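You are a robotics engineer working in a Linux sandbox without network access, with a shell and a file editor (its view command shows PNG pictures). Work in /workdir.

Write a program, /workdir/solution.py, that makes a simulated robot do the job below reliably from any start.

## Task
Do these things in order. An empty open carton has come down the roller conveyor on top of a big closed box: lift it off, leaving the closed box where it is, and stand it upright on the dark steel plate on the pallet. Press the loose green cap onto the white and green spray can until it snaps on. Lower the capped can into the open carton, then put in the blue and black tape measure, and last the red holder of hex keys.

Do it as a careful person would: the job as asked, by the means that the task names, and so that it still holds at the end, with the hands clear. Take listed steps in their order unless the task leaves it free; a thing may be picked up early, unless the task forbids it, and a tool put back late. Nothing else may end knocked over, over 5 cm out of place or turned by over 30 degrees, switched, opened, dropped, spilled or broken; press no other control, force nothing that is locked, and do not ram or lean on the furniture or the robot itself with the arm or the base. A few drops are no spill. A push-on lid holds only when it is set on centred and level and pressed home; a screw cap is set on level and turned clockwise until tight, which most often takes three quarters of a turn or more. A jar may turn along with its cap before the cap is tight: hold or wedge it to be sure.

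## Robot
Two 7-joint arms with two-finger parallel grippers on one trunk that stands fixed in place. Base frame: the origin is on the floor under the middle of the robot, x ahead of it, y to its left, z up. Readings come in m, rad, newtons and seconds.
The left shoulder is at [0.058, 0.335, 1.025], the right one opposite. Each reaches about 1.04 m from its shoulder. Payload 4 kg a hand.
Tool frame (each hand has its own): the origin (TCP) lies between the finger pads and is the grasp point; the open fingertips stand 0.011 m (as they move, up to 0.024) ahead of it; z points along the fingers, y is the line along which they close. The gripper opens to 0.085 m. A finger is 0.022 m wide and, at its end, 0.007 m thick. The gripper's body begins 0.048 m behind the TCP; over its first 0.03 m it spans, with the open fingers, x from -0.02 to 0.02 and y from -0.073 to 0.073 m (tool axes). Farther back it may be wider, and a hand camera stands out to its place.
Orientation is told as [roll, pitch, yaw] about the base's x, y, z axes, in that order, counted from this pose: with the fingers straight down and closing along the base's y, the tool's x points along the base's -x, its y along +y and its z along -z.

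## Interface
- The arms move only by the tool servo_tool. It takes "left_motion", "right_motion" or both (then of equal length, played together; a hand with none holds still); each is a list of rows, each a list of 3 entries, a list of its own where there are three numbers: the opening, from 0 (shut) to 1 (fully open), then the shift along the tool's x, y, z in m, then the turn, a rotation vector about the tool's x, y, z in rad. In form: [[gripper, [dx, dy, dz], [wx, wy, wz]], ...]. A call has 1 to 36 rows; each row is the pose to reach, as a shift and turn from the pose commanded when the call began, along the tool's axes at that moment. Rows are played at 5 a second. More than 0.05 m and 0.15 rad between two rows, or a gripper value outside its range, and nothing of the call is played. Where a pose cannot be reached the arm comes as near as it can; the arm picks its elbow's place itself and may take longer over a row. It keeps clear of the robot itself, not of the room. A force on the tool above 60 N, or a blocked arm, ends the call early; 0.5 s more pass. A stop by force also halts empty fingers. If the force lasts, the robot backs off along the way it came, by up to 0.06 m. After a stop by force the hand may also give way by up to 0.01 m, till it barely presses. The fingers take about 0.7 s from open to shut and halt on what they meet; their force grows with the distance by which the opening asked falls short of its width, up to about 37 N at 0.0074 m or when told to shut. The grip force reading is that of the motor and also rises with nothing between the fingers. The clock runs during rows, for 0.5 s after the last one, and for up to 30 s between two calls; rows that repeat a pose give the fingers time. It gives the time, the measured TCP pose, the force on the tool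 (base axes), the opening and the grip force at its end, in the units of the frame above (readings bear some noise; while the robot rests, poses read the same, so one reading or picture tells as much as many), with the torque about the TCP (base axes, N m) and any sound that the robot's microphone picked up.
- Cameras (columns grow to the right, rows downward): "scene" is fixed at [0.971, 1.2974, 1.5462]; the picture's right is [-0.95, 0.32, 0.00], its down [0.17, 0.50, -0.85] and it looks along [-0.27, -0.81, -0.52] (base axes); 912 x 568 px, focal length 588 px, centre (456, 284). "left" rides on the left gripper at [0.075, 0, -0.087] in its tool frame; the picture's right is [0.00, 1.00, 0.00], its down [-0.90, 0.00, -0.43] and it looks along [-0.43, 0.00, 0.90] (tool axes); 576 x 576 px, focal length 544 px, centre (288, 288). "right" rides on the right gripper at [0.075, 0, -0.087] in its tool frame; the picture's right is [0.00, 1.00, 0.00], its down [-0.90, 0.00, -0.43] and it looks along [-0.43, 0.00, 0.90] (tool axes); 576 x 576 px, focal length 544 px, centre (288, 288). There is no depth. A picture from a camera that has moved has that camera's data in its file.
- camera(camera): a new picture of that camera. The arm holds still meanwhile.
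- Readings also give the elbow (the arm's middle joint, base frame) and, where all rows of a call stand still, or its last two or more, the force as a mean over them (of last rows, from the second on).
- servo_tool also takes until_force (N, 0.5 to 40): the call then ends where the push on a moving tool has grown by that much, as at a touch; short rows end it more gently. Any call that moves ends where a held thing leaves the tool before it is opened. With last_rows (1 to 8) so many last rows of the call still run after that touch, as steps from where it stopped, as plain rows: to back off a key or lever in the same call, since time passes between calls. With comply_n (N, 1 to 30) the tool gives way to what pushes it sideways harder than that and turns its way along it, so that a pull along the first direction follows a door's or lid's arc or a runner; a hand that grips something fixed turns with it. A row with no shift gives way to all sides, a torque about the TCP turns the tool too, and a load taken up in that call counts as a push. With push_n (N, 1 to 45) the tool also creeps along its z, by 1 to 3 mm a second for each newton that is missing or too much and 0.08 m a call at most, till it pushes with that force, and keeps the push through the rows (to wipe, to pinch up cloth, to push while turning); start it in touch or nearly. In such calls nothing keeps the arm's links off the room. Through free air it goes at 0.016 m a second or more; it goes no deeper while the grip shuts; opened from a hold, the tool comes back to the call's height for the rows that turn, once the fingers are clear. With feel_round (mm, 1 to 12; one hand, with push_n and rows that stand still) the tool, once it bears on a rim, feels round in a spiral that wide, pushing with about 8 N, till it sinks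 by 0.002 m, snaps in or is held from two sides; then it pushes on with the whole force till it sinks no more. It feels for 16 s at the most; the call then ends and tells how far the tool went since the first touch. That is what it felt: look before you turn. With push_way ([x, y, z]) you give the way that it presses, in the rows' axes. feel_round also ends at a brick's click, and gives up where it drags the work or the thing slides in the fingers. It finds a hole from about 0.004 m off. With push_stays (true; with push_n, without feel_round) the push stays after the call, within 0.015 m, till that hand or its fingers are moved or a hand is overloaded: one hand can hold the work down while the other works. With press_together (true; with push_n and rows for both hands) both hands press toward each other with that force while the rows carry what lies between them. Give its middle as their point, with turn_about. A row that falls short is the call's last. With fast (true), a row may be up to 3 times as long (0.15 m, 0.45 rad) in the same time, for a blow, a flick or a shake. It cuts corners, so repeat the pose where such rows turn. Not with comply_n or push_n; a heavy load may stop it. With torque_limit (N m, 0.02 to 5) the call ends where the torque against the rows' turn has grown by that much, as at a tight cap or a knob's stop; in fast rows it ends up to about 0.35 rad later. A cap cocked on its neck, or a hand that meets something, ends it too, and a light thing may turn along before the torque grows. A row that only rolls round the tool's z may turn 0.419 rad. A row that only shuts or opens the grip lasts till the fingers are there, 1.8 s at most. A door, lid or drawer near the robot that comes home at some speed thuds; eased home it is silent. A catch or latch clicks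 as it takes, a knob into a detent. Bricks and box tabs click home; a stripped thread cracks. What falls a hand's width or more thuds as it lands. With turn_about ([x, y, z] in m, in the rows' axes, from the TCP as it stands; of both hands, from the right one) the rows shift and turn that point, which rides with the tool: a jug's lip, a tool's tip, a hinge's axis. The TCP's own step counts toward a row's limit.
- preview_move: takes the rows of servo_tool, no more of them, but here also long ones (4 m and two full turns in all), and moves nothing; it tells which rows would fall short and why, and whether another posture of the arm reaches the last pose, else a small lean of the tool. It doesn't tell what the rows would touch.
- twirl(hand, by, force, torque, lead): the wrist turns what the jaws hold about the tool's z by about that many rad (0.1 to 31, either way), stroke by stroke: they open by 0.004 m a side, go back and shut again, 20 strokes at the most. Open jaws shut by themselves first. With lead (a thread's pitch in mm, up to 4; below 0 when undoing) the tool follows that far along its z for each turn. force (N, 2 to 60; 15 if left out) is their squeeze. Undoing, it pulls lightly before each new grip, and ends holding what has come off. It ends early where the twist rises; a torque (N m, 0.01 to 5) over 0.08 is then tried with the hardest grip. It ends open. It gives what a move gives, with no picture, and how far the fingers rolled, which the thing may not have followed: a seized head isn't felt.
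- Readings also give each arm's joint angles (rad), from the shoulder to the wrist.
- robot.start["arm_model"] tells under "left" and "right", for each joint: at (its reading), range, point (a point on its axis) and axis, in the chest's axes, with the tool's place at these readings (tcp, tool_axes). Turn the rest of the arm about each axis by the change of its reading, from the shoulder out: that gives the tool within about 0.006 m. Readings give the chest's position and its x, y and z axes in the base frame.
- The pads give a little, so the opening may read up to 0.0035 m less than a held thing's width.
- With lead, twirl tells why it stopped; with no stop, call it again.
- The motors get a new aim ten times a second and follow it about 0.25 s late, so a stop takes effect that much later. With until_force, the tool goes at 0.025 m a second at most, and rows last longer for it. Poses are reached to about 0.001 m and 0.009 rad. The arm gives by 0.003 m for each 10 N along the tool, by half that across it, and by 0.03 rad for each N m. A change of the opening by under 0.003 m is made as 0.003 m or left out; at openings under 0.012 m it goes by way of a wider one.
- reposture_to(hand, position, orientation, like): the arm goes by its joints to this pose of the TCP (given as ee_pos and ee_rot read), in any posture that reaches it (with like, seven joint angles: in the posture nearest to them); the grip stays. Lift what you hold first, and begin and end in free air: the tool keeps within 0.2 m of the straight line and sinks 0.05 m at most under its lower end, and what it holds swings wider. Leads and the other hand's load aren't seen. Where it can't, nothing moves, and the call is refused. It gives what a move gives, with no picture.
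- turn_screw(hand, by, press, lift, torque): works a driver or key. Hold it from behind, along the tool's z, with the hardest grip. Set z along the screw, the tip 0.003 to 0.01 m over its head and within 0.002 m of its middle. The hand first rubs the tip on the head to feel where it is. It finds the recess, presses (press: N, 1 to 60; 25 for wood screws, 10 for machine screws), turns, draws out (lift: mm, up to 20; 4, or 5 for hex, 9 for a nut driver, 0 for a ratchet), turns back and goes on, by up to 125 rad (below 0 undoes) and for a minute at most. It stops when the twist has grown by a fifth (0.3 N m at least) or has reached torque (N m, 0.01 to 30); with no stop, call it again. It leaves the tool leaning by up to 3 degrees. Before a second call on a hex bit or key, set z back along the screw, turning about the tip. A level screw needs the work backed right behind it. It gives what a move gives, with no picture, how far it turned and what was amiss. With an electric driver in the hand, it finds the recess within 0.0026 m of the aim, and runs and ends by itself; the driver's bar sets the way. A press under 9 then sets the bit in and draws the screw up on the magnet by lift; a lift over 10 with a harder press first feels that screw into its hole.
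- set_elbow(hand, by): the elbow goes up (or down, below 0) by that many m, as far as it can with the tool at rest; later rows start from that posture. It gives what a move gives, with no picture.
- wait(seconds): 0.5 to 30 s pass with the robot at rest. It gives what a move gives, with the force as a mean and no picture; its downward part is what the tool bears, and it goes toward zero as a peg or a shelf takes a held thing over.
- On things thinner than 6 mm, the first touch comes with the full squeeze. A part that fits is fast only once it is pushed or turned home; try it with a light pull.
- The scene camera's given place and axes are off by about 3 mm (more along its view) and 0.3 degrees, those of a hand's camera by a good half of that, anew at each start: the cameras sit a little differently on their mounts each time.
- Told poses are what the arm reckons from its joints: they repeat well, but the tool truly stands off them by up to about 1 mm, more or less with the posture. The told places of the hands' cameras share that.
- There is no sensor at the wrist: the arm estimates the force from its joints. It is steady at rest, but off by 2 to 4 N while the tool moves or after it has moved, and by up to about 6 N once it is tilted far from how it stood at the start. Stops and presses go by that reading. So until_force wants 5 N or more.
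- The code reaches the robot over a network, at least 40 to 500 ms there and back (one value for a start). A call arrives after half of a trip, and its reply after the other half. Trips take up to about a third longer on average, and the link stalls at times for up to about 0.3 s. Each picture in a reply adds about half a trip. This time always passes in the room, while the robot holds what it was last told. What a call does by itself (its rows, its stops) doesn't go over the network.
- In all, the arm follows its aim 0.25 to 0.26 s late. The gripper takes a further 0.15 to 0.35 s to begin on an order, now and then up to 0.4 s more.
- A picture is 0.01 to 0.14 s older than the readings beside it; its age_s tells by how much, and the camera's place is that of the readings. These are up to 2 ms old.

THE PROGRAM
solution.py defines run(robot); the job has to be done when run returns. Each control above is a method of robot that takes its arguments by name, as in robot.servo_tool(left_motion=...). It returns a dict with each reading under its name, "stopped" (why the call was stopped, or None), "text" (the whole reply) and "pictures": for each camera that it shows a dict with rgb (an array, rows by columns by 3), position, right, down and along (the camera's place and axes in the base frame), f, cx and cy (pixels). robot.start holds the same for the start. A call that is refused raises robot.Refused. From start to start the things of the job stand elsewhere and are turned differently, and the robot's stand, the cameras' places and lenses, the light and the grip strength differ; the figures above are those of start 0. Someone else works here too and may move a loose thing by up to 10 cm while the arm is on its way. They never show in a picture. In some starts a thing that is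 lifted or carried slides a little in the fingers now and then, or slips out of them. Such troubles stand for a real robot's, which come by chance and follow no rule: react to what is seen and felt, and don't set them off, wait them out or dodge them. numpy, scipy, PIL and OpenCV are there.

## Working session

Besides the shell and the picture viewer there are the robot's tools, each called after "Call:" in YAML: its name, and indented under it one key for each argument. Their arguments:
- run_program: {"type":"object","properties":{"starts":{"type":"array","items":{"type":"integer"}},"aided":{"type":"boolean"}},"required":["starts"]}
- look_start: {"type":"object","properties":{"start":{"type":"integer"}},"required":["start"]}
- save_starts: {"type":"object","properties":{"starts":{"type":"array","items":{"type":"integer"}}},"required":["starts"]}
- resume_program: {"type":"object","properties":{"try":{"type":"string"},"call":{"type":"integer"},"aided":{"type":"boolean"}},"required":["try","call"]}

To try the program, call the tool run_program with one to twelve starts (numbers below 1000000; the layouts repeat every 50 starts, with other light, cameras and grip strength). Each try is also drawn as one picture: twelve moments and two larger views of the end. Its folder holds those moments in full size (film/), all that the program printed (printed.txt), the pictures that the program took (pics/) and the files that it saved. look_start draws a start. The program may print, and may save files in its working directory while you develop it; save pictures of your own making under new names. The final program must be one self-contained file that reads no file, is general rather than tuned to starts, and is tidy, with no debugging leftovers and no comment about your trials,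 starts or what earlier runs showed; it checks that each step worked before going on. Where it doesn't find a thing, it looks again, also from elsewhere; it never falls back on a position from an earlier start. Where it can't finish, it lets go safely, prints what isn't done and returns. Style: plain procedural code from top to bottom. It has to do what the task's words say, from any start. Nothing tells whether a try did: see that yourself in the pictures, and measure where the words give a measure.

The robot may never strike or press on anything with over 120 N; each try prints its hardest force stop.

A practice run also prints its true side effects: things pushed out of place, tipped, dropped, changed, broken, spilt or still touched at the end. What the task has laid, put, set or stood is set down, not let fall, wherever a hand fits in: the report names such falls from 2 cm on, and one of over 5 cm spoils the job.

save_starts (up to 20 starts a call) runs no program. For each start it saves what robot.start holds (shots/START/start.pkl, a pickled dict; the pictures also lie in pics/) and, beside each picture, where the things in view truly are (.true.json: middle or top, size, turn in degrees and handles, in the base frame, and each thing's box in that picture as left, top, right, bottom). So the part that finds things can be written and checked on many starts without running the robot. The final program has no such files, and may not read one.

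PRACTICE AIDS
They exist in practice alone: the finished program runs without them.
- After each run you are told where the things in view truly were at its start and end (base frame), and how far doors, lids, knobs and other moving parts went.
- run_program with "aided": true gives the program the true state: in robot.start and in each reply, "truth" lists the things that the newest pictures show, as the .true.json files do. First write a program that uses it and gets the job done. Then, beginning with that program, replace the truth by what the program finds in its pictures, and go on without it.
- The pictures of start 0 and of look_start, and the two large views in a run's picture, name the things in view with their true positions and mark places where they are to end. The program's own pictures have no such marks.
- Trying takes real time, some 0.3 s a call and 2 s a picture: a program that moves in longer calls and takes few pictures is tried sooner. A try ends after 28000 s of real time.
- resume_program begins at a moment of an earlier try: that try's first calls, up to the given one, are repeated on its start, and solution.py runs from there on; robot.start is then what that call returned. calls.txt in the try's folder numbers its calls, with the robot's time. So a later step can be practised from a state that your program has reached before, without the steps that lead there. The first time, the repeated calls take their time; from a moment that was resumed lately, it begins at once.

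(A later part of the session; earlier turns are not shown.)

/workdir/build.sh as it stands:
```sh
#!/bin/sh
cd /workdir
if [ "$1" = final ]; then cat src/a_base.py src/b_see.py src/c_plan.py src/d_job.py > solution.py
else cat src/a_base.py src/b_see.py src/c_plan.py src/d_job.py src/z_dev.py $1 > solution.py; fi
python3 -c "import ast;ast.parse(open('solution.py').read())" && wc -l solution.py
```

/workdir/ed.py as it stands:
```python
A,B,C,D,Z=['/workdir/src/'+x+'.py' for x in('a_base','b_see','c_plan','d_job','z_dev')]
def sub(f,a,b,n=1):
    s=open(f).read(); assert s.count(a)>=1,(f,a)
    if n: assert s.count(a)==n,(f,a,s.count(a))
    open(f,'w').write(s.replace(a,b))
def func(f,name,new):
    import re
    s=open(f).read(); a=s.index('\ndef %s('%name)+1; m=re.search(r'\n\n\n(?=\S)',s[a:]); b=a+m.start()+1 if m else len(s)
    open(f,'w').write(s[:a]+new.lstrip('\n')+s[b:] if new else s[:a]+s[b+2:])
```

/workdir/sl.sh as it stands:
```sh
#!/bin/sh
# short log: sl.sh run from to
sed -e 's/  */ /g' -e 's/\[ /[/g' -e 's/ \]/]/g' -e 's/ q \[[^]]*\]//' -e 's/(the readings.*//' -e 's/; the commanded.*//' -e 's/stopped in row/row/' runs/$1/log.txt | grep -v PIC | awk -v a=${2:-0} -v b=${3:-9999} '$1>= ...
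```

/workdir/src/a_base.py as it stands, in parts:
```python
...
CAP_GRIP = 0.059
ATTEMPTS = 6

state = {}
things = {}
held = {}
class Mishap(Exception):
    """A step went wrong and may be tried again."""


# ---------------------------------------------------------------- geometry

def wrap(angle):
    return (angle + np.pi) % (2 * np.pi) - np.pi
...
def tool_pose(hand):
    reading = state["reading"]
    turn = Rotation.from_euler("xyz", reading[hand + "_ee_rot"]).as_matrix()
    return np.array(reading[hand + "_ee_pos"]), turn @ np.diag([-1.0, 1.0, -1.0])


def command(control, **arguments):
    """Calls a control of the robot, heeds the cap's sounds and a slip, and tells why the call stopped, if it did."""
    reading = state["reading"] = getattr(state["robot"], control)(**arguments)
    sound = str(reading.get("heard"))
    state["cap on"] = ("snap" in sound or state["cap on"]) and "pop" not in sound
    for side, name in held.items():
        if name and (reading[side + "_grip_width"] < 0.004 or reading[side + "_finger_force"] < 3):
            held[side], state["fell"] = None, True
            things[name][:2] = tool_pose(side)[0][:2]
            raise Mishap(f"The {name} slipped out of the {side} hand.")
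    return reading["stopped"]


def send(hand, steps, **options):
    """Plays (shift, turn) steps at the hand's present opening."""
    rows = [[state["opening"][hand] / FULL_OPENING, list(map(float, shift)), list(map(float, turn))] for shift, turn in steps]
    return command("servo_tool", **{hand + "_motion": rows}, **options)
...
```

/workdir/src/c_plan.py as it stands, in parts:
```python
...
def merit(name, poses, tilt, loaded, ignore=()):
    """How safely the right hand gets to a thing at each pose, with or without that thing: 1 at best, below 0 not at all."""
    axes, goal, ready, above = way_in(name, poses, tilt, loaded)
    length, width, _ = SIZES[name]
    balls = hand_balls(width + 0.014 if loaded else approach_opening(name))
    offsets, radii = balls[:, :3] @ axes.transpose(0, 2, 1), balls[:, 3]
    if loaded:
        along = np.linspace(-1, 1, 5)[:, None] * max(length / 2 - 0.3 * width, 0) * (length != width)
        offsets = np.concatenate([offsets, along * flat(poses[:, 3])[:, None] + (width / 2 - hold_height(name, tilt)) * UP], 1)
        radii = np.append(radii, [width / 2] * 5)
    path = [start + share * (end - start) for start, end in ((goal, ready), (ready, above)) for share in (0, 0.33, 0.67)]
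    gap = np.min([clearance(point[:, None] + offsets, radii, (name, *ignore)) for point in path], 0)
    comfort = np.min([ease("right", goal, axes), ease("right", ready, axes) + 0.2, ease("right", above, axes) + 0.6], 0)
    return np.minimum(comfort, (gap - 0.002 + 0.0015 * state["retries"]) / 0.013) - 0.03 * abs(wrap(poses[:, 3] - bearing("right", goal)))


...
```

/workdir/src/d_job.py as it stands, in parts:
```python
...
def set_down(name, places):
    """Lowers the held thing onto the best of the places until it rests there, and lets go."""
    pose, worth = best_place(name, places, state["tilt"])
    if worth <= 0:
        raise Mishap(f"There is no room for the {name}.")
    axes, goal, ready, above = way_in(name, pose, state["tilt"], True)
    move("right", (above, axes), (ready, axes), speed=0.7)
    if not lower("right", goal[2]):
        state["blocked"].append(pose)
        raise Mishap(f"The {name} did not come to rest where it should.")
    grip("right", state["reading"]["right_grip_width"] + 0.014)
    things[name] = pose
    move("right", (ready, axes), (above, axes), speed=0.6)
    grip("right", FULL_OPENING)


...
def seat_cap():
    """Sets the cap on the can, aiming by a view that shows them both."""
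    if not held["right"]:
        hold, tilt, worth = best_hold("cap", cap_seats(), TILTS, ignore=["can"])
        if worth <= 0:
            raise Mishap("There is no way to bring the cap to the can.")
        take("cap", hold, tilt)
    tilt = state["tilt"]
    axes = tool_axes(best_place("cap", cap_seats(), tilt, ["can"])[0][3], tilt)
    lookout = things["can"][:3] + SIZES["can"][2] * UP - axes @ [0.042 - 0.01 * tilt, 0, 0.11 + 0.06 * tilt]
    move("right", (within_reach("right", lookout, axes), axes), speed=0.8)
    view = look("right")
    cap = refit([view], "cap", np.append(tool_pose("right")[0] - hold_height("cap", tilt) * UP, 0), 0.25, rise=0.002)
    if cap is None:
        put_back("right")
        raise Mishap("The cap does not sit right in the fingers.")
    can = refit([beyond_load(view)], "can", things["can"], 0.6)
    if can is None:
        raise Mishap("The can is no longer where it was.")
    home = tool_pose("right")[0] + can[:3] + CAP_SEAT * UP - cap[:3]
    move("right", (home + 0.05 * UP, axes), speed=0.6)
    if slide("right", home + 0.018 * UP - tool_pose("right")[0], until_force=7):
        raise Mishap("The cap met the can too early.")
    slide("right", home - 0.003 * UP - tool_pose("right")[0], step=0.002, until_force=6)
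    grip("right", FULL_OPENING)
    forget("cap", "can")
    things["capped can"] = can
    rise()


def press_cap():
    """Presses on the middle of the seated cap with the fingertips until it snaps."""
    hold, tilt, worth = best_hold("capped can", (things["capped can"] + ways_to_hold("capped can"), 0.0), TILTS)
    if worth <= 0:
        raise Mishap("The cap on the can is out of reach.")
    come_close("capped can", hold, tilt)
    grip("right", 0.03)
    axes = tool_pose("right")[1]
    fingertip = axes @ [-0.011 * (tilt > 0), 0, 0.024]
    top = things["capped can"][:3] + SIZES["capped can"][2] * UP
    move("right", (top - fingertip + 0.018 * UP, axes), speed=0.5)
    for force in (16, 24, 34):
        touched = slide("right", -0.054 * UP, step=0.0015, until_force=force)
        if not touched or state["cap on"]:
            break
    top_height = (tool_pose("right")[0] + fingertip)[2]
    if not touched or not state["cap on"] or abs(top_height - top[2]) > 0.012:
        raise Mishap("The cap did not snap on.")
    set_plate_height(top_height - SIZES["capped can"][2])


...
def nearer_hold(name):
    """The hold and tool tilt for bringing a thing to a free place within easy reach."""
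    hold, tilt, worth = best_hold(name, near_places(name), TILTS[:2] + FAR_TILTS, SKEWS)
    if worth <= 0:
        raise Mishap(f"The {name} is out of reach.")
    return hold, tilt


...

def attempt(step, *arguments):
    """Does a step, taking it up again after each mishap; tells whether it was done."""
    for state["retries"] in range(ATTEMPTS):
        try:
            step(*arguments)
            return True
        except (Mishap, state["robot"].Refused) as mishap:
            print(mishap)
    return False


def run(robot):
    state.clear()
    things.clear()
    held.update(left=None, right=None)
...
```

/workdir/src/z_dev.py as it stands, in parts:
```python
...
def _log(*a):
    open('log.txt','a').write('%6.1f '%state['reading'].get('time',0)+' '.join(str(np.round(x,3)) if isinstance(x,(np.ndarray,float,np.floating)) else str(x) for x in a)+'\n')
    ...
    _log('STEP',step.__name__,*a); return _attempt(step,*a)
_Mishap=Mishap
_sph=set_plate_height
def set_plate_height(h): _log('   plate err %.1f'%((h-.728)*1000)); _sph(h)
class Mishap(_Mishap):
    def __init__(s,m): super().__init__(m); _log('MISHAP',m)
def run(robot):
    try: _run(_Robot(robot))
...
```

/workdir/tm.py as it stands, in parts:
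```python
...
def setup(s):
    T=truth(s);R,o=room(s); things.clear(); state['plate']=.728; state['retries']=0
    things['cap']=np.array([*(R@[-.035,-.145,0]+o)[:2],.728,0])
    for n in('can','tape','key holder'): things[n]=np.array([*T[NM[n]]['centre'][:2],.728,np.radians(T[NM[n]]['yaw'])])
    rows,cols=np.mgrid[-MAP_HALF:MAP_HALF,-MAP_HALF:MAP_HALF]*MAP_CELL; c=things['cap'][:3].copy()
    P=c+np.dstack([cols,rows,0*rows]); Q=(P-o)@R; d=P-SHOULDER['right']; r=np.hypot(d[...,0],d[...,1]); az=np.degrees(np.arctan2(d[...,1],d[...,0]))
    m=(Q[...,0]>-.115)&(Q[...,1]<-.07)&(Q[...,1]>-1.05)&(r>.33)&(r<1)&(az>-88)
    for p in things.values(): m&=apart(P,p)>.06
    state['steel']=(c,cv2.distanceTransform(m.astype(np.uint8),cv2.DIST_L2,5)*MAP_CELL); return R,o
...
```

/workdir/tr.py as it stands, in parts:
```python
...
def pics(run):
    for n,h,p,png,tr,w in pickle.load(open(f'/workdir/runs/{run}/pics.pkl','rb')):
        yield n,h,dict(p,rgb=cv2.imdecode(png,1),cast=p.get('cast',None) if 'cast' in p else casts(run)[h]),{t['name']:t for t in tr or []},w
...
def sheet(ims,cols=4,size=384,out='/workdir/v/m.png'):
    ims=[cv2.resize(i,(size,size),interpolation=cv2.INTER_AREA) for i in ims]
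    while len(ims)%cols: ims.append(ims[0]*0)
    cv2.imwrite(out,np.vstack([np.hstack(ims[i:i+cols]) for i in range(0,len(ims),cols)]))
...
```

```bash
cd /workdir && cat > e2.py <<'E'
from ed import *
func(A,'command','''
def command(control, **arguments):
    """Calls a control of the robot, heeds the cap's sounds and a slip, and tells why the call stopped, if it did."""
    reading = state["reading"] = getattr(state["robot"], control)(**arguments)
    sound = str(reading.get("heard"))
    state["cap on"] = ("snap" in sound or state["cap on"]) and "pop" not in sound
    for side, name in held.items():
        feels_empty = name and (reading[side + "_grip_width"] < 0.004 or reading[side + "_finger_force"] < 3)
        if feels_empty and control != "wait":
            command("wait", seconds=1.0)
        elif feels_empty:
            held[side], state["fell"] = None, True
            things[name][:2] = tool_pose(side)[0][:2]
            raise Mishap(f"The {name} slipped out of the {side} hand.")
    return reading["stopped"]
''')
sub(A,'ATTEMPTS = 6','ATTEMPTS = 10')
sub(A,'''    """A step went wrong and may be tried again."""
''','''    """A step went wrong and may be tried again."""


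class NoRoom(Mishap):
    """There was no roomy way for the hand; the next try may pass closer to other things."""
''')
sub(C,'(gap - 0.002 + 0.0015 * state["retries"]) / 0.013','(gap - state["least gap"]) / 0.013')
sub(D,'raise Mishap(f"There is no room for the {name}.")','raise NoRoom(f"There is no room for the {name}.")')
sub(D,'raise Mishap("There is no way to bring the cap to the can.")','raise NoRoom("There is no way to bring the cap to the can.")')
sub(D,'raise Mishap("The cap on the can is out of reach.")','raise NoRoom("The cap on the can is out of reach.")')
sub(D,'raise Mishap(f"The {name} is out of reach.")','raise NoRoom(f"The {name} is out of reach.")')
func(D,'attempt','''
def attempt(step, *arguments):
    """Does a step, taking it up again after each mishap; tells whether it was done."""
    state["least gap"] = 0.002
    for state["retries"] in range(ATTEMPTS):
        try:
            step(*arguments)
            return True
        except (Mishap, state["robot"].Refused) as mishap:
            print(mishap)
            if isinstance(mishap, NoRoom):
                state["least gap"] = max(state["least gap"] - 0.002, -0.006)
    return False
''')
sub(Z,'''class Mishap(_Mishap):
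    def __init__(s,m): super().__init__(m); _log('MISHAP',m)
''','''def _init(s,m): Exception.__init__(s,m); _log('MISHAP',m)
Mishap.__init__=_init
''')
sub(Z,'_Mishap=Mishap\n','')
E
python3 e2.py; sed -i "s/state\['retries'\]=0/state['retries']=0; state['least gap']=.002; state['blocked']=[]/" tm.py; ./build.sh
```

```text
1183 solution.py
```

Call:
run_program:
  starts: [39,41,42,43,45,46,47,34,4,15,32,28]
  aided: true

```text
start 39: the program ran to its end; ended at 602 s after 286 calls; force stops 0; side effects: lube on the floor; lube/cap on the floor; wrapper was pushed out of place; lube was dropped, not set down; picture: runs/028_start39/film.png
truly, at the start (base frame, m): open cardboard box middle [0.922, 0.478, 0.93], turned -135.0 degrees; steel plate top [0.629, -0.912, 0.728], turned -135.0 degrees; chain lube can middle [0.687, -0.327, 0.809], turned -57.0 degrees; tape measure middle [0.658, -0.546, 0.761], turned 168.0 degrees; hex key set middle [0.459, -0.518, 0.742], turned 170.0 degrees; cardboard box middle [0.926, 0.477, 0.695], turned -135.0 degrees
truly, at the end (base frame, m): open cardboard box middle [0.288, -0.834, 0.818], turned 89.0 degrees; steel plate top [0.629, -0.912, 0.728], turned -135.0 degrees; tape measure middle [0.644, -0.608, 0.744], turned 166.0 degrees; hex key set middle [0.459, -0.518, 0.742], turned 170.0 degrees; cardboard box middle [0.926, 0.477, 0.695], turned -135.0 degrees
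The capped can slipped out of the right hand.
The capped can slipped out of the right hand.
The capped can slipped out of the right hand.
The capped can is nowhere to be seen.
The capped can is nowhere to be seen.
The capped can is nowhere to be seen.
The capped can is nowhere to be seen.
The capped can is nowhere to be seen.
The capped can is nowhere to be seen.
The capped can is nowhere to be seen.
Not done: packing the can, packing the tape measure, packing the hex keys

start 41: the program ran to its end; ended at 315 s after 130 calls; force stops 0; side effects: none; picture: runs/028_start41/film.png
truly, at the start (base frame, m): open cardboard box middle [0.922, 0.478, 0.93], turned -135.0 degrees; steel plate top [0.629, -0.912, 0.728], turned -135.0 degrees; chain lube can middle [0.456, -0.33, 0.809], turned -102.0 degrees; tape measure middle [0.687, -0.482, 0.761], turned 61.0 degrees; hex key set middle [0.812, -0.513, 0.742], turned 128.0 degrees; cardboard box middle [0.926, 0.477, 0.695], turned -135.0 degrees
truly, at the end (base frame, m): open cardboard box middle [0.29, -0.822, 0.818], turned 89.0 degrees; steel plate top [0.629, -0.912, 0.728], turned -135.0 degrees; chain lube can middle [0.337, -0.741, 0.815], turned -147.0 degrees; tape measure middle [0.325, -0.858, 0.767], turned -136.0 degrees; hex key set middle [0.258, -0.831, 0.748], turned 89.0 degrees; cardboard box middle [0.926, 0.477, 0.695], turned -135.0 degrees; lid middle [0.337, -0.741, 0.887], turned 166.0 degrees
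All done.

start 42: the program ran to its end; ended at 358 s after 149 calls; force stops 0; side effects: none; picture: runs/028_start42/film.png
truly, at the start (base frame, m): open cardboard box middle [0.264, 0.99, 0.93], turned -90.0 degrees; steel plate top [1.04, -0.2, 0.728], turned -90.0 degrees; chain lube can middle [0.546, -0.098, 0.809], turned -85.0 degrees; tape measure middle [0.826, 0.134, 0.761], turned -111.0 degrees; hex key set middle [0.78, -0.015, 0.742], turned 42.0 degrees; cardboard box middle [0.267, 0.992, 0.695], turned -90.0 degrees
truly, at the end (base frame, m): open cardboard box middle [0.651, -0.444, 0.818], turned 89.0 degrees; steel plate top [1.04, -0.2, 0.728], turned -90.0 degrees; chain lube can middle [0.599, -0.528, 0.815], turned -160.0 degrees; tape measure middle [0.624, -0.386, 0.767], turned 179.0 degrees; hex key set middle [0.692, -0.458, 0.748], turned -45.0 degrees; cardboard box middle [0.267, 0.992, 0.695], turned -90.0 degrees; lid middle [0.599, -0.528, 0.887], turned 180.0 degrees
All done.

start 43: the program ran to its end; ended at 360 s after 149 calls; force stops 0; side effects: none; picture: runs/028_start43/film.png
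truly, at the start (base frame, m): open cardboard box middle [0.922, 0.407, 0.93], turned -135.0 degrees; steel plate top [0.63, -0.983, 0.728], turned -135.0 degrees; chain lube can middle [0.34, -0.503, 0.809], turned -143.0 degrees; tape measure middle [0.601, -0.59, 0.761], turned -50.0 degrees; hex key set middle [0.811, -0.562, 0.742], turned -69.0 degrees; cardboard box middle [0.926, 0.407, 0.695], turned -135.0 degrees
truly, at the end (base frame, m): open cardboard box middle [0.331, -0.829, 0.818], turned 69.0 degrees; steel plate top [0.63, -0.983, 0.728], turned -135.0 degrees; chain lube can middle [0.317, -0.739, 0.815], turned -179.0 degrees; tape measure middle [0.281, -0.855, 0.767], turned -65.0 degrees; hex key set middle [0.378, -0.834, 0.748], turned 24.0 degrees; cardboard box middle [0.926, 0.407, 0.695], turned -135.0 degrees; lid middle [0.317, -0.739, 0.887], turned 160.0 degrees
The key holder slipped out of the right hand.
All done.

start 45: the program ran to its end; ended at 331 s after 130 calls; force stops 0; side effects: none; picture: runs/028_start45/film.png
truly, at the start (base frame, m): open cardboard box middle [0.922, 0.478, 0.93], turned -135.0 degrees; steel plate top [0.63, -0.912, 0.728], turned -135.0 degrees; chain lube can middle [0.501, -0.518, 0.809], turned -166.0 degrees; tape measure middle [0.711, -0.354, 0.761], turned 37.0 degrees; hex key set middle [0.757, -0.549, 0.742], turned 0.0 degrees; cardboard box middle [0.926, 0.477, 0.695], turned -135.0 degrees
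truly, at the end (base frame, m): open cardboard box middle [0.289, -0.84, 0.818], turned 89.0 degrees; steel plate top [0.63, -0.912, 0.728], turned -135.0 degrees; chain lube can middle [0.336, -0.761, 0.815], turned 164.0 degrees; tape measure middle [0.327, -0.88, 0.767], turned -136.0 degrees; hex key set middle [0.261, -0.84, 0.748], turned -1.0 degrees; cardboard box middle [0.926, 0.477, 0.695], turned -135.0 degrees; lid middle [0.336, -0.761, 0.887], turned 167.0 degrees
All done.

start 46: the program ran to its end; ended at 347 s after 147 calls; force stops 0; side effects: none; picture: runs/028_start46/film.png
truly, at the start (base frame, m): open cardboard box middle [0.264, 0.94, 0.93], turned -90.0 degrees; steel plate top [1.04, -0.25, 0.728], turned -90.0 degrees; chain lube can middle [0.556, -0.046, 0.809], turned -60.0 degrees; tape measure middle [0.702, 0.195, 0.761], turned -106.0 degrees; hex key set middle [0.834, 0.144, 0.742], turned -26.0 degrees; cardboard box middle [0.267, 0.942, 0.695], turned -90.0 degrees
truly, at the end (base frame, m): open cardboard box middle [0.645, -0.472, 0.818], turned 89.0 degrees; steel plate top [1.04, -0.25, 0.728], turned -90.0 degrees; chain lube can middle [0.599, -0.557, 0.815], turned -135.0 degrees; tape measure middle [0.69, -0.49, 0.767], turned 134.0 degrees; hex key set middle [0.618, -0.413, 0.748], turned -1.0 degrees; cardboard box middle [0.267, 0.942, 0.695], turned -90.0 degrees; lid middle [0.599, -0.557, 0.887], turned 179.0 degrees
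All done.

start 47: the program ran to its end; ended at 291 s after 126 calls; force stops 0; side effects: none; picture: runs/028_start47/film.png
truly, at the start (base frame, m): open cardboard box middle [0.922, 0.478, 0.93], turned -135.0 degrees; steel plate top [0.63, -0.912, 0.728], turned -135.0 degrees; chain lube can middle [0.45, -0.38, 0.809], turned -165.0 degrees; tape measure middle [0.785, -0.468, 0.761], turned 54.0 degrees; hex key set middle [0.542, -0.567, 0.742], turned 101.0 degrees; cardboard box middle [0.926, 0.477, 0.695], turned -135.0 degrees
truly, at the end (base frame, m): open cardboard box middle [0.288, -0.821, 0.818], turned 89.0 degrees; steel plate top [0.63, -0.912, 0.728], turned -135.0 degrees; chain lube can middle [0.336, -0.739, 0.815], turned 148.0 degrees; tape measure middle [0.33, -0.876, 0.767], turned -46.0 degrees; hex key set middle [0.264, -0.799, 0.748], turned 89.0 degrees; cardboard box middle [0.926, 0.477, 0.695], turned -135.0 degrees; lid middle [0.336, -0.739, 0.887], turned 168.0 degrees
All done.

start 34: the program ran to its end; ended at 311 s after 147 calls; force stops 0; side effects: none; picture: runs/028_start34/film.png
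truly, at the start (base frame, m): open cardboard box middle [0.364, 0.74, 0.93], turned -90.0 degrees; steel plate top [1.14, -0.45, 0.728], turned -90.0 degrees; chain lube can middle [0.86, -0.14, 0.809], turned 101.0 degrees; tape measure middle [0.81, -0.231, 0.761], turned 158.0 degrees; hex key set middle [0.958, -0.015, 0.742], turned -99.0 degrees; cardboard box middle [0.367, 0.742, 0.695], turned -90.0 degrees
truly, at the end (base frame, m): open cardboard box middle [0.755, -0.519, 0.818], turned 89.0 degrees; steel plate top [1.14, -0.45, 0.728], turned -90.0 degrees; chain lube can middle [0.695, -0.449, 0.815], turned 84.0 degrees; tape measure middle [0.781, -0.54, 0.767], turned 179.0 degrees; hex key set middle [0.721, -0.584, 0.748], turned 179.0 degrees; cardboard box middle [0.367, 0.742, 0.695], turned -90.0 degrees; lid middle [0.695, -0.449, 0.887], turned -122.0 degrees
All done.

start 4: the program ran to its end; ended at 300 s after 129 calls; force stops 0; side effects: none; picture: runs/028_start4/film.png
truly, at the start (base frame, m): open cardboard box middle [0.364, 0.84, 0.93], turned -90.0 degrees; steel plate top [1.14, -0.35, 0.728], turned -90.0 degrees; chain lube can middle [0.598, -0.154, 0.809], turned -11.0 degrees; tape measure middle [0.724, -0.151, 0.761], turned -15.0 degrees; hex key set middle [0.884, -0.205, 0.742], turned -164.0 degrees; cardboard box middle [0.367, 0.842, 0.695], turned -90.0 degrees
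truly, at the end (base frame, m): open cardboard box middle [0.765, -0.498, 0.818], turned 90.0 degrees; steel plate top [1.14, -0.35, 0.728], turned -90.0 degrees; chain lube can middle [0.702, -0.427, 0.815], turned -28.0 degrees; tape measure middle [0.786, -0.512, 0.767], turned 0.0 degrees; hex key set middle [0.818, -0.587, 0.748], turned 135.0 degrees; cardboard box middle [0.367, 0.842, 0.695], turned -90.0 degrees; lid middle [0.702, -0.427, 0.887], turned -123.0 degrees
All done.

start 15: the program ran to its end; ended at 320 s after 147 calls; force stops 0; side effects: none; picture: runs/028_start15/film.png
truly, at the start (base frame, m): open cardboard box middle [0.314, 0.89, 0.93], turned -90.0 degrees; steel plate top [1.09, -0.3, 0.728], turned -90.0 degrees; chain lube can middle [0.538, -0.158, 0.809], turned 70.0 degrees; tape measure middle [0.759, -0.108, 0.761], turned 0.0 degrees; hex key set middle [0.881, -0.15, 0.742], turned -91.0 degrees; cardboard box middle [0.317, 0.892, 0.695], turned -90.0 degrees
truly, at the end (base frame, m): open cardboard box middle [0.694, -0.528, 0.818], turned 89.0 degrees; steel plate top [1.09, -0.3, 0.728], turned -90.0 degrees; chain lube can middle [0.634, -0.463, 0.815], turned 55.0 degrees; tape measure middle [0.737, -0.527, 0.767], turned 44.0 degrees; hex key set middle [0.681, -0.562, 0.778], turned -135.0 degrees; cardboard box middle [0.317, 0.892, 0.695], turned -90.0 degrees; lid middle [0.634, -0.463, 0.887], turned -135.0 degrees
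All done.

start 32: the program ran to its end; ended at 716 s after 300 calls; force stops 0; side effects: none; picture: runs/028_start32/film.png
truly, at the start (base frame, m): open cardboard box middle [0.314, 0.89, 0.93], turned -90.0 degrees; steel plate top [1.09, -0.3, 0.728], turned -90.0 degrees; chain lube can middle [0.636, -0.194, 0.809], turned -93.0 degrees; tape measure middle [0.919, 0.093, 0.761], turned -149.0 degrees; hex key set middle [0.808, 0.136, 0.742], turned 69.0 degrees; cardboard box middle [0.317, 0.892, 0.695], turned -90.0 degrees
truly, at the end (base frame, m): open cardboard box middle [0.699, -0.606, 0.818], turned 88.0 degrees; steel plate top [1.09, -0.3, 0.728], turned -90.0 degrees; chain lube can middle [0.799, -0.253, 0.761], turned 38.0 degrees; tape measure middle [0.919, 0.093, 0.761], turned -149.0 degrees; hex key set middle [0.808, 0.136, 0.742], turned 69.0 degrees; cardboard box middle [0.317, 0.892, 0.695], turned -90.0 degrees
The carton slipped out of the right hand.
The capped can slipped out of the right hand.
The can is nowhere to be seen.
The can is nowhere to be seen.
The can is nowhere to be seen.
The can is nowhere to be seen.
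The can is nowhere to be seen.
The can is nowhere to be seen.
The can is nowhere to be seen.
The can is nowhere to be seen.
The can is nowhere to be seen.
Not done: packing the can, packing the tape measure, packing the hex keys

start 28: the program ran to its end; ended at 321 s after 127 calls; force stops 0; side effects: none; picture: runs/028_start28/film.png
truly, at the start (base frame, m): open cardboard box middle [0.264, 0.99, 0.93], turned -90.0 degrees; steel plate top [1.04, -0.2, 0.728], turned -90.0 degrees; chain lube can middle [0.483, -0.052, 0.809], turned -104.0 degrees; tape measure middle [0.708, 0.175, 0.761], turned -167.0 degrees; hex key set middle [0.866, 0.025, 0.742], turned -143.0 degrees; cardboard box middle [0.267, 0.992, 0.695], turned -90.0 degrees
truly, at the end (base frame, m): open cardboard box middle [0.651, -0.45, 0.818], turned 89.0 degrees; steel plate top [1.04, -0.2, 0.728], turned -90.0 degrees; chain lube can middle [0.6, -0.539, 0.815], turned -179.0 degrees; tape measure middle [0.696, -0.479, 0.767], turned 134.0 degrees; hex key set middle [0.694, -0.364, 0.748], turned -136.0 degrees; cardboard box middle [0.267, 0.992, 0.695], turned -90.0 degrees; lid middle [0.6, -0.539, 0.887], turned 180.0 degrees
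All done.
```

```bash
cd /workdir && ./sl.sh 028_start39 170 310 150 | grep -v "detect capped"; echo; ./sl.sh 028_start32 150 235 150 | head -50
```

```text
 171.6 #75 servo r 1 [0.687 -0.326 0.957] w0.0851/0 F [-2. -1. 0.] 
 175.4 #76 servo r 15 [0.686 -0.327 0.884] w0.0851/0 F [-3. -1. 2.] 
 177.6 #77 servo r 1 [0.686 -0.327 0.884] w0.0652/20 F [-3. -1. 2.] 
 179.2 #78 servo r 3 [0.687 -0.328 0.928] w0.0543/0 F [-2. -2. 2.] row 3 (right hand): the held thing left the tool
 181.1 #79 wait r 0 [0.687 -0.328 0.928] w0.0000/16 F [-2. -2. 2.] 
 181.1 MISHAP The capped can slipped out of the right hand.
 182.3 #80 servo r 2 [0.686 -0.327 0.977] w0.0000/16 F [-0. -1. -1.] 
 184.3 #81 servo r 1 [0.686 -0.328 0.977] w0.0851/0 F [-1. -1. -0.] 
 188.0 #82 repos r 0 [0.288 -0.835 1.247] w0.0851/0 F [-1. -1. 0.] 
 188.0 detect carton 0.50 [0.287 -0.837 0.727 1.556] err [-0.7 -2.8 -0.8] yaw 0 tilt 0
 193.1 #84 repos r 0 [0.649 -0.327 1.166] w0.0851/0 F [-2. -3. 1.] 
 193.1 detect lying can 0.11 [0.689 -0.294 0.727 1.218] err [8.3 44. -0.8] yaw -58 tilt 0
 196.1 #86 repos r 0 [0.647 -0.338 1.141] w0.0851/0 F [-1. -0. 3.] 
 196.1 detect lying can 0.12 [0.733 -0.325 0.727 0.404] err [51.6 12.8 -0.8] yaw 75 tilt 0
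 196.1 hold capped can [0. 0. 0. 0.] tilt 0 worth 0.80
 201.5 #88 servo r 4 [0.68 -0.338 0.977] w0.0851/0 F [-1. -1. 0.] 
 201.5 refit capped can 0.73 [0.68 -0.337 0.727 0.] err [-0.5 0.5 -0.8] yaw 0 tilt 0
 203.5 #90 servo r 1 [0.68 -0.337 0.959] w0.0851/0 F [-1. -1. 0.] 
 203.5 refit capped can 0.73 [0.68 -0.338 0.727 0.] err [-0.7 0.4 -0.8] yaw 0 tilt 0
 205.2 #92 servo r 1 [0.681 -0.337 0.959] w0.0851/0 F [-1. -1. 1.] 
 209.4 #93 servo r 16 [0.68 -0.338 0.882] w0.0851/0 F [-1. -1. 2.] 
 211.6 #94 servo r 1 [0.68 -0.338 0.883] w0.0652/20 F [-1. -1. 1.] 
 213.4 #95 servo r 3 [0.681 -0.338 0.929] w0.0467/2 F [-1. -2. 1.] row 3 (right hand): the held thing left the tool
 215.2 #96 wait r 0 [0.68 -0.338 0.929] w0.0000/16 F [-0. -1. 1.] 
 215.2 MISHAP The capped can slipped out of the right hand.
 216.5 #97 servo r 2 [0.681 -0.338 0.977] w0.0000/16 F [-2. -1. 1.] 
 218.5 #98 servo r 1 [0.681 -0.338 0.977] w0.0847/0 F [-1. -1. 2.] 
 222.4 #99 repos r 0 [0.279 -0.82 1.246] w0.0847/0 F [-2. -1. 1.] 
 222.4 detect carton 0.50 [0.288 -0.837 0.727 1.556] err [-0.4 -2.8 -0.8] yaw 0 tilt 0
 227.8 #101 repos r 0 [0.643 -0.338 1.166] w0.0847/0 F [-2. -2. 1.] 
 227.8 detect lying can 0.21 [0.747 -0.37 0.727 2.357] err [65.9 -33. -0.8] yaw 9 tilt 0
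 230.9 #103 repos r 0 [0.647 -0.336 1.142] w0.0847/0 F [-1. -0. 2.] 
 230.9 detect lying can 0.23 [0.74 -0.362 0.727 2.352] err [59.4 -25.1 -0.8] yaw 9 tilt 0
 230.9 hold capped can [0. 0. 0. 0.] tilt 0 worth 0.80
 237.2 #105 servo r 4 [0.682 -0.338 0.977] w0.0847/0 F [-2. -0. 1.] 
 237.2 refit capped can 0.73 [0.681 -0.336 0.727 0.] err [-0.1 0.7 -0.8] yaw 0 tilt 0
 239.4 #107 servo r 1 [0.681 -0.336 0.958] w0.0847/0 F [-2. -1. 1.] 
 239.4 refit capped can 0.73 [0.681 -0.336 0.727 0.] err [-0.2 0.7 -0.8] yaw 0 tilt 0
 241.4 #109 servo r 1 [0.68 -0.337 0.958] w0.0847/0 F [-2. -2. 1.] 
 245.4 #110 servo r 16 [0.682 -0.336 0.883] w0.0847/0 F [-2. -2. 2.] 
 247.6 #111 servo r 1 [0.682 -0.336 0.883] w0.0648/20 F [-3. -2. 2.] 
 249.0 #112 servo r 3 [0.68 -0.336 0.928] w0.0648/20 F [-1. -0. -2.] 
 250.7 #113 servo r 6 [0.676 -0.336 1.024] w0.0000/10 F [-1. -1. 0.] row 4 (right hand): the held thing left the tool
 252.6 #114 wait r 0 [0.676 -0.336 1.024] w0.0000/16 F [-1. -0. 0.] thud 
 252.6 MISHAP The capped can slipped out of the right hand.
 254.6 #115 servo r 1 [0.676 -0.336 1.024] w0.0851/0 F [-1. -0. 0.] thud, thud, thud 
 259.3 #116 repos r 0 [0.28 -0.82 1.248] w0.0851/0 F [-2. 0. 1.] 
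 259.3 detect carton 0.49 [0.288 -0.837 0.727 1.555] err [-0.2 -2.6 -0.8] yaw 0 tilt 0
 264.6 #118 repos r 0 [0.639 -0.336 1.167] w0.0851/0 F [-2. -1. 1.] 
 267.9 #120 repos r 0 [0.406 -0.628 1.153] w0.0851/0 F [-1. 0. 2.] 
 271.4 #122 repos r 0 [0.543 -0.335 1.158] w0.0851/0 F [-1. -2. -1.] 
 276.5 #124 repos r 0 [0.142 -0.812 1.158] w0.0851/0 F [0. -1. 1.] 
 282.7 #126 repos r 0 [0.595 -0.084 1.164] w0.0851/0 F [-1. -2. 1.] 
 286.3 #128 repos r 0 [0.648 -0.386 1.163] w0.0851/0 F [-2. 0. 1.] 
 289.2 #130 repos r 0 [0.535 -0.67 1.167] w0.0851/0 F [-1. 1. 2.] 
 292.8 #132 repos r 0 [0.293 -0.836 1.167] w0.0851/0 F [-1. 1. 1.] 
 298.8 #134 repos r 0 [0.776 -0.074 1.143] w0.0851/0 F [-1. -0. 2.] 
 302.2 #136 repos r 0 [0.819 -0.402 1.144] w0.0851/0 F [-2. -0. 1.] 
 305.7 #138 repos r 0 [0.72 -0.716 1.142] w0.0851/0 F [-2. 1. 2.] 
 305.7 MISHAP The capped can is nowhere to be seen.
 309.2 #140 repos r 0 [0.28 -0.819 1.247] w0.0851/0 F [-2. 0. -0.] 
 309.2 detect carton 0.50 [0.288 -0.837 0.727 1.556] err [-0.4 -2.8 -0.8] yaw 0 tilt 0

 150.3 #60 servo r 4 [0.572 -0.494 0.976] w0.0600/0 F [1. 1. 0.] 
 151.9 #61 servo r 1 [0.572 -0.494 0.975] w0.0848/0 F [1. 1. 0.] 
 157.2 #62 repos r 0 [0.638 -0.512 1.24] w0.0848/0 F [2. -0. -1.] 
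 157.2 detect carton 0.46 [0.69 -0.527 0.724 1.559] err [-2.8 -1.3 -3.8] yaw 0 tilt 0
 157.2 STEP cap_can
 157.2 hold cap [0. 0. 0. 0.785] tilt 8 worth 1.00
 162.8 #64 servo r 17 [0.584 0.112 0.975] w0.0848/0 F [1. -0. 0.] 
 162.8 refit cap 0.71 [0.589 0.119 0.724 0.] err [-1.5 -1.4 -3.8] yaw -0 tilt 0
 165.3 #66 servo r 4 [0.582 0.111 0.827] w0.0848/0 F [0. -2. 0.] 
 165.3 refit cap 0.72 [0.589 0.119 0.725 0.] err [-1.3 -1.3 -3.2] yaw -0 tilt 0
 165.3 plate err -3.2
 167.1 #68 servo r 1 [0.581 0.112 0.828] w0.0848/0 F [1. -1. 0.] 
 171.2 #69 servo r 16 [0.589 0.119 0.754] w0.0848/0 F [0. 1. 4.] 
 173.3 #70 servo r 1 [0.588 0.119 0.754] w0.0624/10 F [0. 1. 4.] 
 174.9 #71 servo r 3 [0.589 0.118 0.798] w0.0624/10 F [0. -1. 0.] 
 176.9 #72 servo r 6 [0.588 0.12 0.968] w0.0620/9 F [2. -0. 0.] 
 179.7 #73 servo r 10 [0.578 -0.211 0.998] w0.0620/10 F [0. 1. 2.] 
 179.7 refit cap 0.73 [0.577 -0.212 0.965 0.] err [-2.9 -1. -6.9] yaw -0 tilt 0
 179.7 refit can 0.59 [0.634 -0.194 0.725 0.] err [-1.9 -0.5 -3.2] yaw -0 tilt 0
 182.5 #75 servo r 4 [0.636 -0.194 0.937] w0.0620/9 F [-0. -1. -1.] 
 184.7 #76 servo r 7 [0.635 -0.194 0.906] w0.0656/17 F [0. 1. 2.] 
 187.7 #77 servo r 11 [0.636 -0.194 0.886] w0.0656/18 F [1. -2. 1.] 
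 189.1 #78 servo r 1 [0.636 -0.194 0.886] w0.0848/0 F [1. -1. 1.] 
 190.6 #79 servo r 3 [0.636 -0.194 0.975] w0.0848/0 F [-1. 1. -1.] 
 190.6 hold capped can [0. 0. 0. 0.262] tilt 0 worth 1.00
 192.1 #80 servo r 2 [0.635 -0.194 0.974] w0.0848/0 F [1. 1. 0.] 
 192.1 refit capped can 0.71 [0.633 -0.195 0.725 0.] err [-2.7 -0.5 -3.2] yaw -0 tilt 0
 193.8 #82 servo r 1 [0.633 -0.195 0.956] w0.0848/0 F [0. 0. 1.] 
 193.8 refit capped can 0.70 [0.633 -0.195 0.725 0.] err [-2.5 -0.7 -3.2] yaw -0 tilt 0
 196.2 #84 servo r 1 [0.633 -0.195 0.956] w0.0296/0 F [0. 0. 1.] 
 197.2 #85 servo r 1 [0.633 -0.195 0.943] w0.0296/0 F [0. 1. 1.] 
 201.9 #86 servo r 36 [0.634 -0.195 0.927] w0.0296/0 F [-0. 2. 3.] snap row 19 (right hand): the force on the tool changed by as much as was asked
 201.9 plate err -0.8
 201.9 STEP pack capped can lying can
 203.0 #87 servo r 2 [0.634 -0.194 0.977] w0.0296/0 F [-0. -0. 2.] 
 204.8 #88 servo r 1 [0.634 -0.195 0.977] w0.0852/0 F [-1. 0. 2.] 
 204.8 hold capped can [0. 0. 0. 0.262] tilt 0 worth 0.78
 208.0 #89 servo r 1 [0.633 -0.194 0.977] w0.0852/0 F [1. 1. 2.] 
 208.0 refit capped can 0.67 [0.635 -0.195 0.727 0.] err [-1.3 -0.6 -0.8] yaw -0 tilt 0
 209.9 #91 servo r 1 [0.635 -0.195 0.958] w0.0852/0 F [2. 0. 2.] 
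 209.9 refit capped can 0.65 [0.635 -0.194 0.727 0.] err [-1.2 -0.5 -0.8] yaw -0 tilt 0
 211.8 #93 servo r 1 [0.634 -0.194 0.958] w0.0852/0 F [1. 1. 2.] 
 215.6 #94 servo r 15 [0.634 -0.194 0.884] w0.0852/0 F [0. -0. 1.] 
 217.6 #95 servo r 1 [0.635 -0.194 0.884] w0.0656/25 F [0. -0. 1.] 
 219.0 #96 servo r 3 [0.635 -0.194 0.928] w0.0656/25 F [1. 1. -3.] 
 221.1 #97 servo r 6 [0.634 -0.195 1.099] w0.0032/2 F [-1. 1. 0.] pop, thud, thud row 6 (right hand): the held thing left the tool
 222.9 #98 wait r 0 [0.635 -0.195 1.1] w0.0000/21 F [-1. 0. 0.] 
 222.9 MISHAP The capped can slipped out of the right hand.
 224.7 #99 servo r 1 [0.634 -0.195 1.1] w0.0848/0 F [-1. 1. 0.] 
 227.3 #100 repos r 0 [0.619 -0.198 1.167] w0.0848/0 F [1. -1. 1.] 
```

View /workdir/runs/028_start39/film.png

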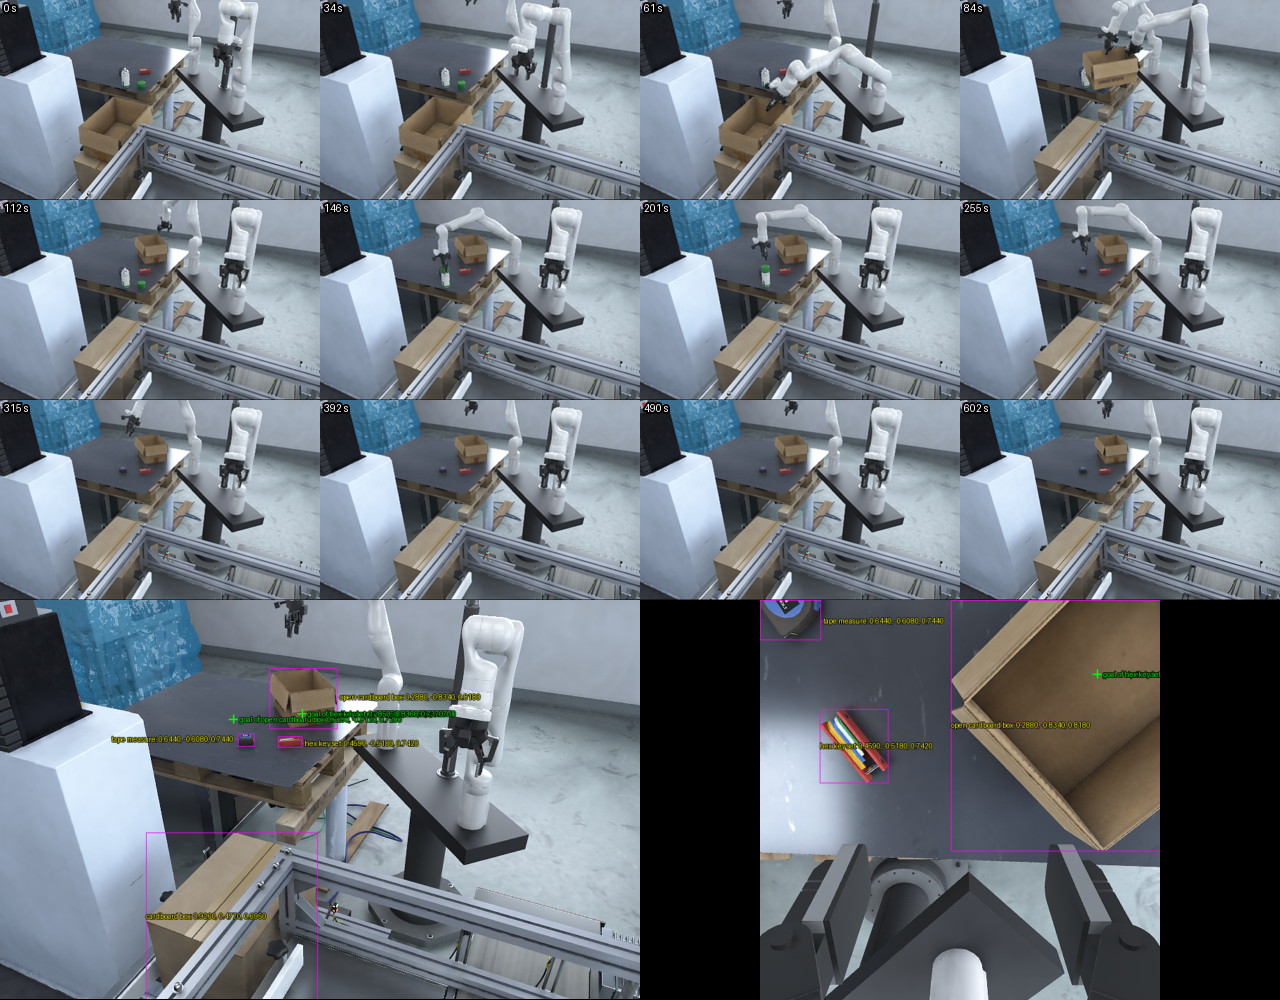

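View /workdir/runs/028_start32/film.png

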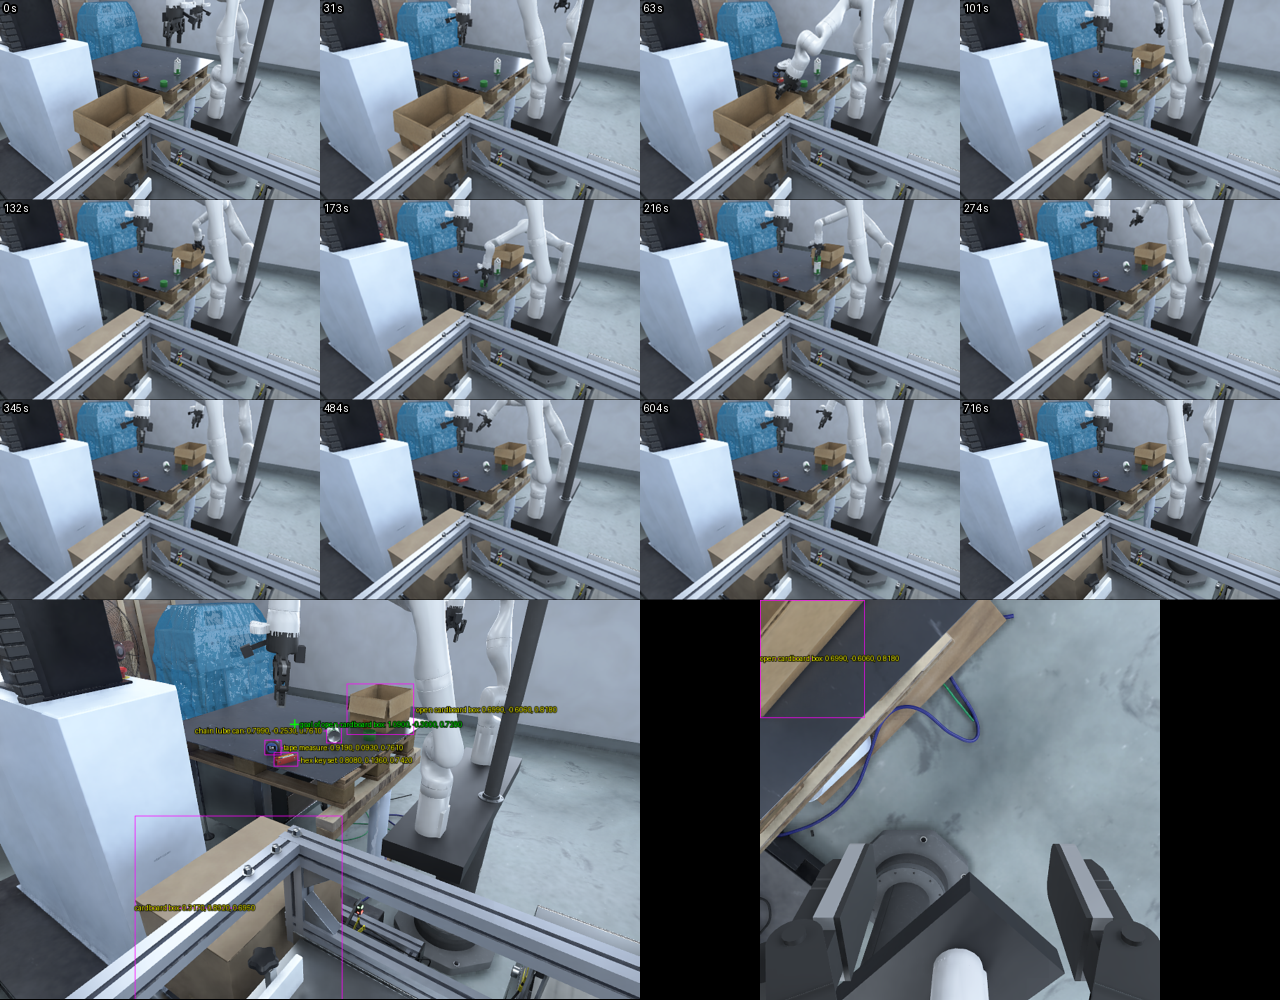

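```bash
cd /workdir && ./sl.sh 028_start15 275 330 150; ./sl.sh 028_start32 88 112 150; python3 -c "
from tr import *
L=[x for x in pics('028_start15')][-3:]+[x for x in pics('028_start32') if 100<x[0]<104]
sheet([x[2]['rgb'][:,:,::-1] for x in L[:4]],4,400)"
```

```text
 278.3 #127 repos r 0 [0.636 -0.202 0.992] w0.0851/0 F [-0. -0. 1.] 
 278.3 detect key holder 0.49 [0.68 -0.191 0.727 0.228] err [-0.9 1. -0.7] yaw 0 tilt 0
 278.3 hold key holder [-0. -0. -0. 0.] tilt 0 worth 0.85
 282.3 #129 servo r 1 [0.635 -0.201 0.992] w0.0704/0 F [0. -0. 1.] 
 284.0 #130 servo r 4 [0.68 -0.191 0.977] w0.0704/0 F [-2. 2. 0.] 
 284.0 refit key holder 0.55 [0.681 -0.191 0.727 0.228] err [-0.4 1. -0.7] yaw 0 tilt 0
 285.9 #132 servo r 4 [0.68 -0.19 0.831] w0.0704/0 F [0. 1. 1.] 
 285.9 refit key holder 0.33 [0.69 -0.179 0.727 0.263] err [-45.6 -13.4 -0.7] yaw 0 tilt 0
 287.2 #134 servo r 1 [0.692 -0.179 0.831] w0.0704/0 F [-1. 1. 0.] 
 291.0 #135 servo r 16 [0.69 -0.18 0.755] w0.0704/0 F [-0. -1. 2.] 
 292.4 #136 servo r 1 [0.691 -0.18 0.756] w0.0358/42 F [-1. -1. 2.] 
 293.6 #137 servo r 3 [0.689 -0.18 0.802] w0.0358/42 F [-1. 0. -2.] 
 295.5 #138 servo r 6 [0.691 -0.18 0.971] w0.0358/42 F [-1. 0. -1.] 
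 299.3 #139 servo r 15 [0.649 -0.596 0.972] w0.0358/42 F [0. 0. -1.] 
 307.1 #140 servo r 36 [0.65 -0.595 0.795] w0.0358/42 F [-2. 0. 2.] 
 308.5 #141 servo r 4 [0.649 -0.594 0.775] w0.0358/42 F [-2. -0. 1.] 
 311.0 #142 servo r 18 [0.649 -0.595 0.76] w0.0358/41 F [0. 0. 3.] row 10 (right hand): the force on the tool changed by as much as was asked
 312.2 #143 servo r 1 [0.649 -0.594 0.76] w0.0506/0 F [-1. 0. 1.] 
 314.6 #144 servo r 9 [0.649 -0.596 0.972] w0.0506/0 F [-2. 1. 0.] 
 315.8 #145 servo r 1 [0.649 -0.596 0.972] w0.0851/0 F [-2. 0. 0.] 
 319.8 #146 repos r 0 [0.637 -0.513 1.244] w0.0851/0 F [-0. -1. 0.] 
 319.8 detect carton 0.38 [0.688 -0.529 0.727 1.557] err [-6.1 -0.7 -0.7] yaw 0 tilt 0
 319.8 detect key holder 0.38 [0.685 -0.564 0.727 0.705] err [3.5 -1.5 -6.7] yaw -5 tilt 39
 89.0 #35 servo r 1 [0.575 -0.113 1.087] w0.0124/25 F [-0. -1. -0.] 
 90.8 #36 servo l 1 [0.419 0. 1.09] w0.0600/0 F [2. 2. 0.] 
 92.4 #37 servo l 4 [0.419 0.051 1.177] w0.0596/0 F [0. -1. 3.] 
 96.5 #38 repos l 0 [0.383 0.66 1.2] w0.0600/0 F [-0. -1. 1.] 
 100.9 #39 servo r 23 [0.571 -0.528 1.047] w0.0000/19 F [-0. 2. 1.] thud row 19 (right hand): the held thing left the tool
 102.7 #40 wait r 0 [0.571 -0.528 1.047] w0.0000/18 F [-0. 1. 1.] 
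 102.7 MISHAP The carton slipped out of the right hand.
 104.6 #41 servo r 1 [0.571 -0.528 1.047] w0.0604/0 F [-0. 1. 1.] 
 106.2 #42 servo r 4 [0.572 -0.495 1.141] w0.0604/0 F [1. 2. 2.] 
 111.2 #43 repos r 0 [0.383 -0.66 1.2] w0.0604/0 F [2. 0. 1.] 
```

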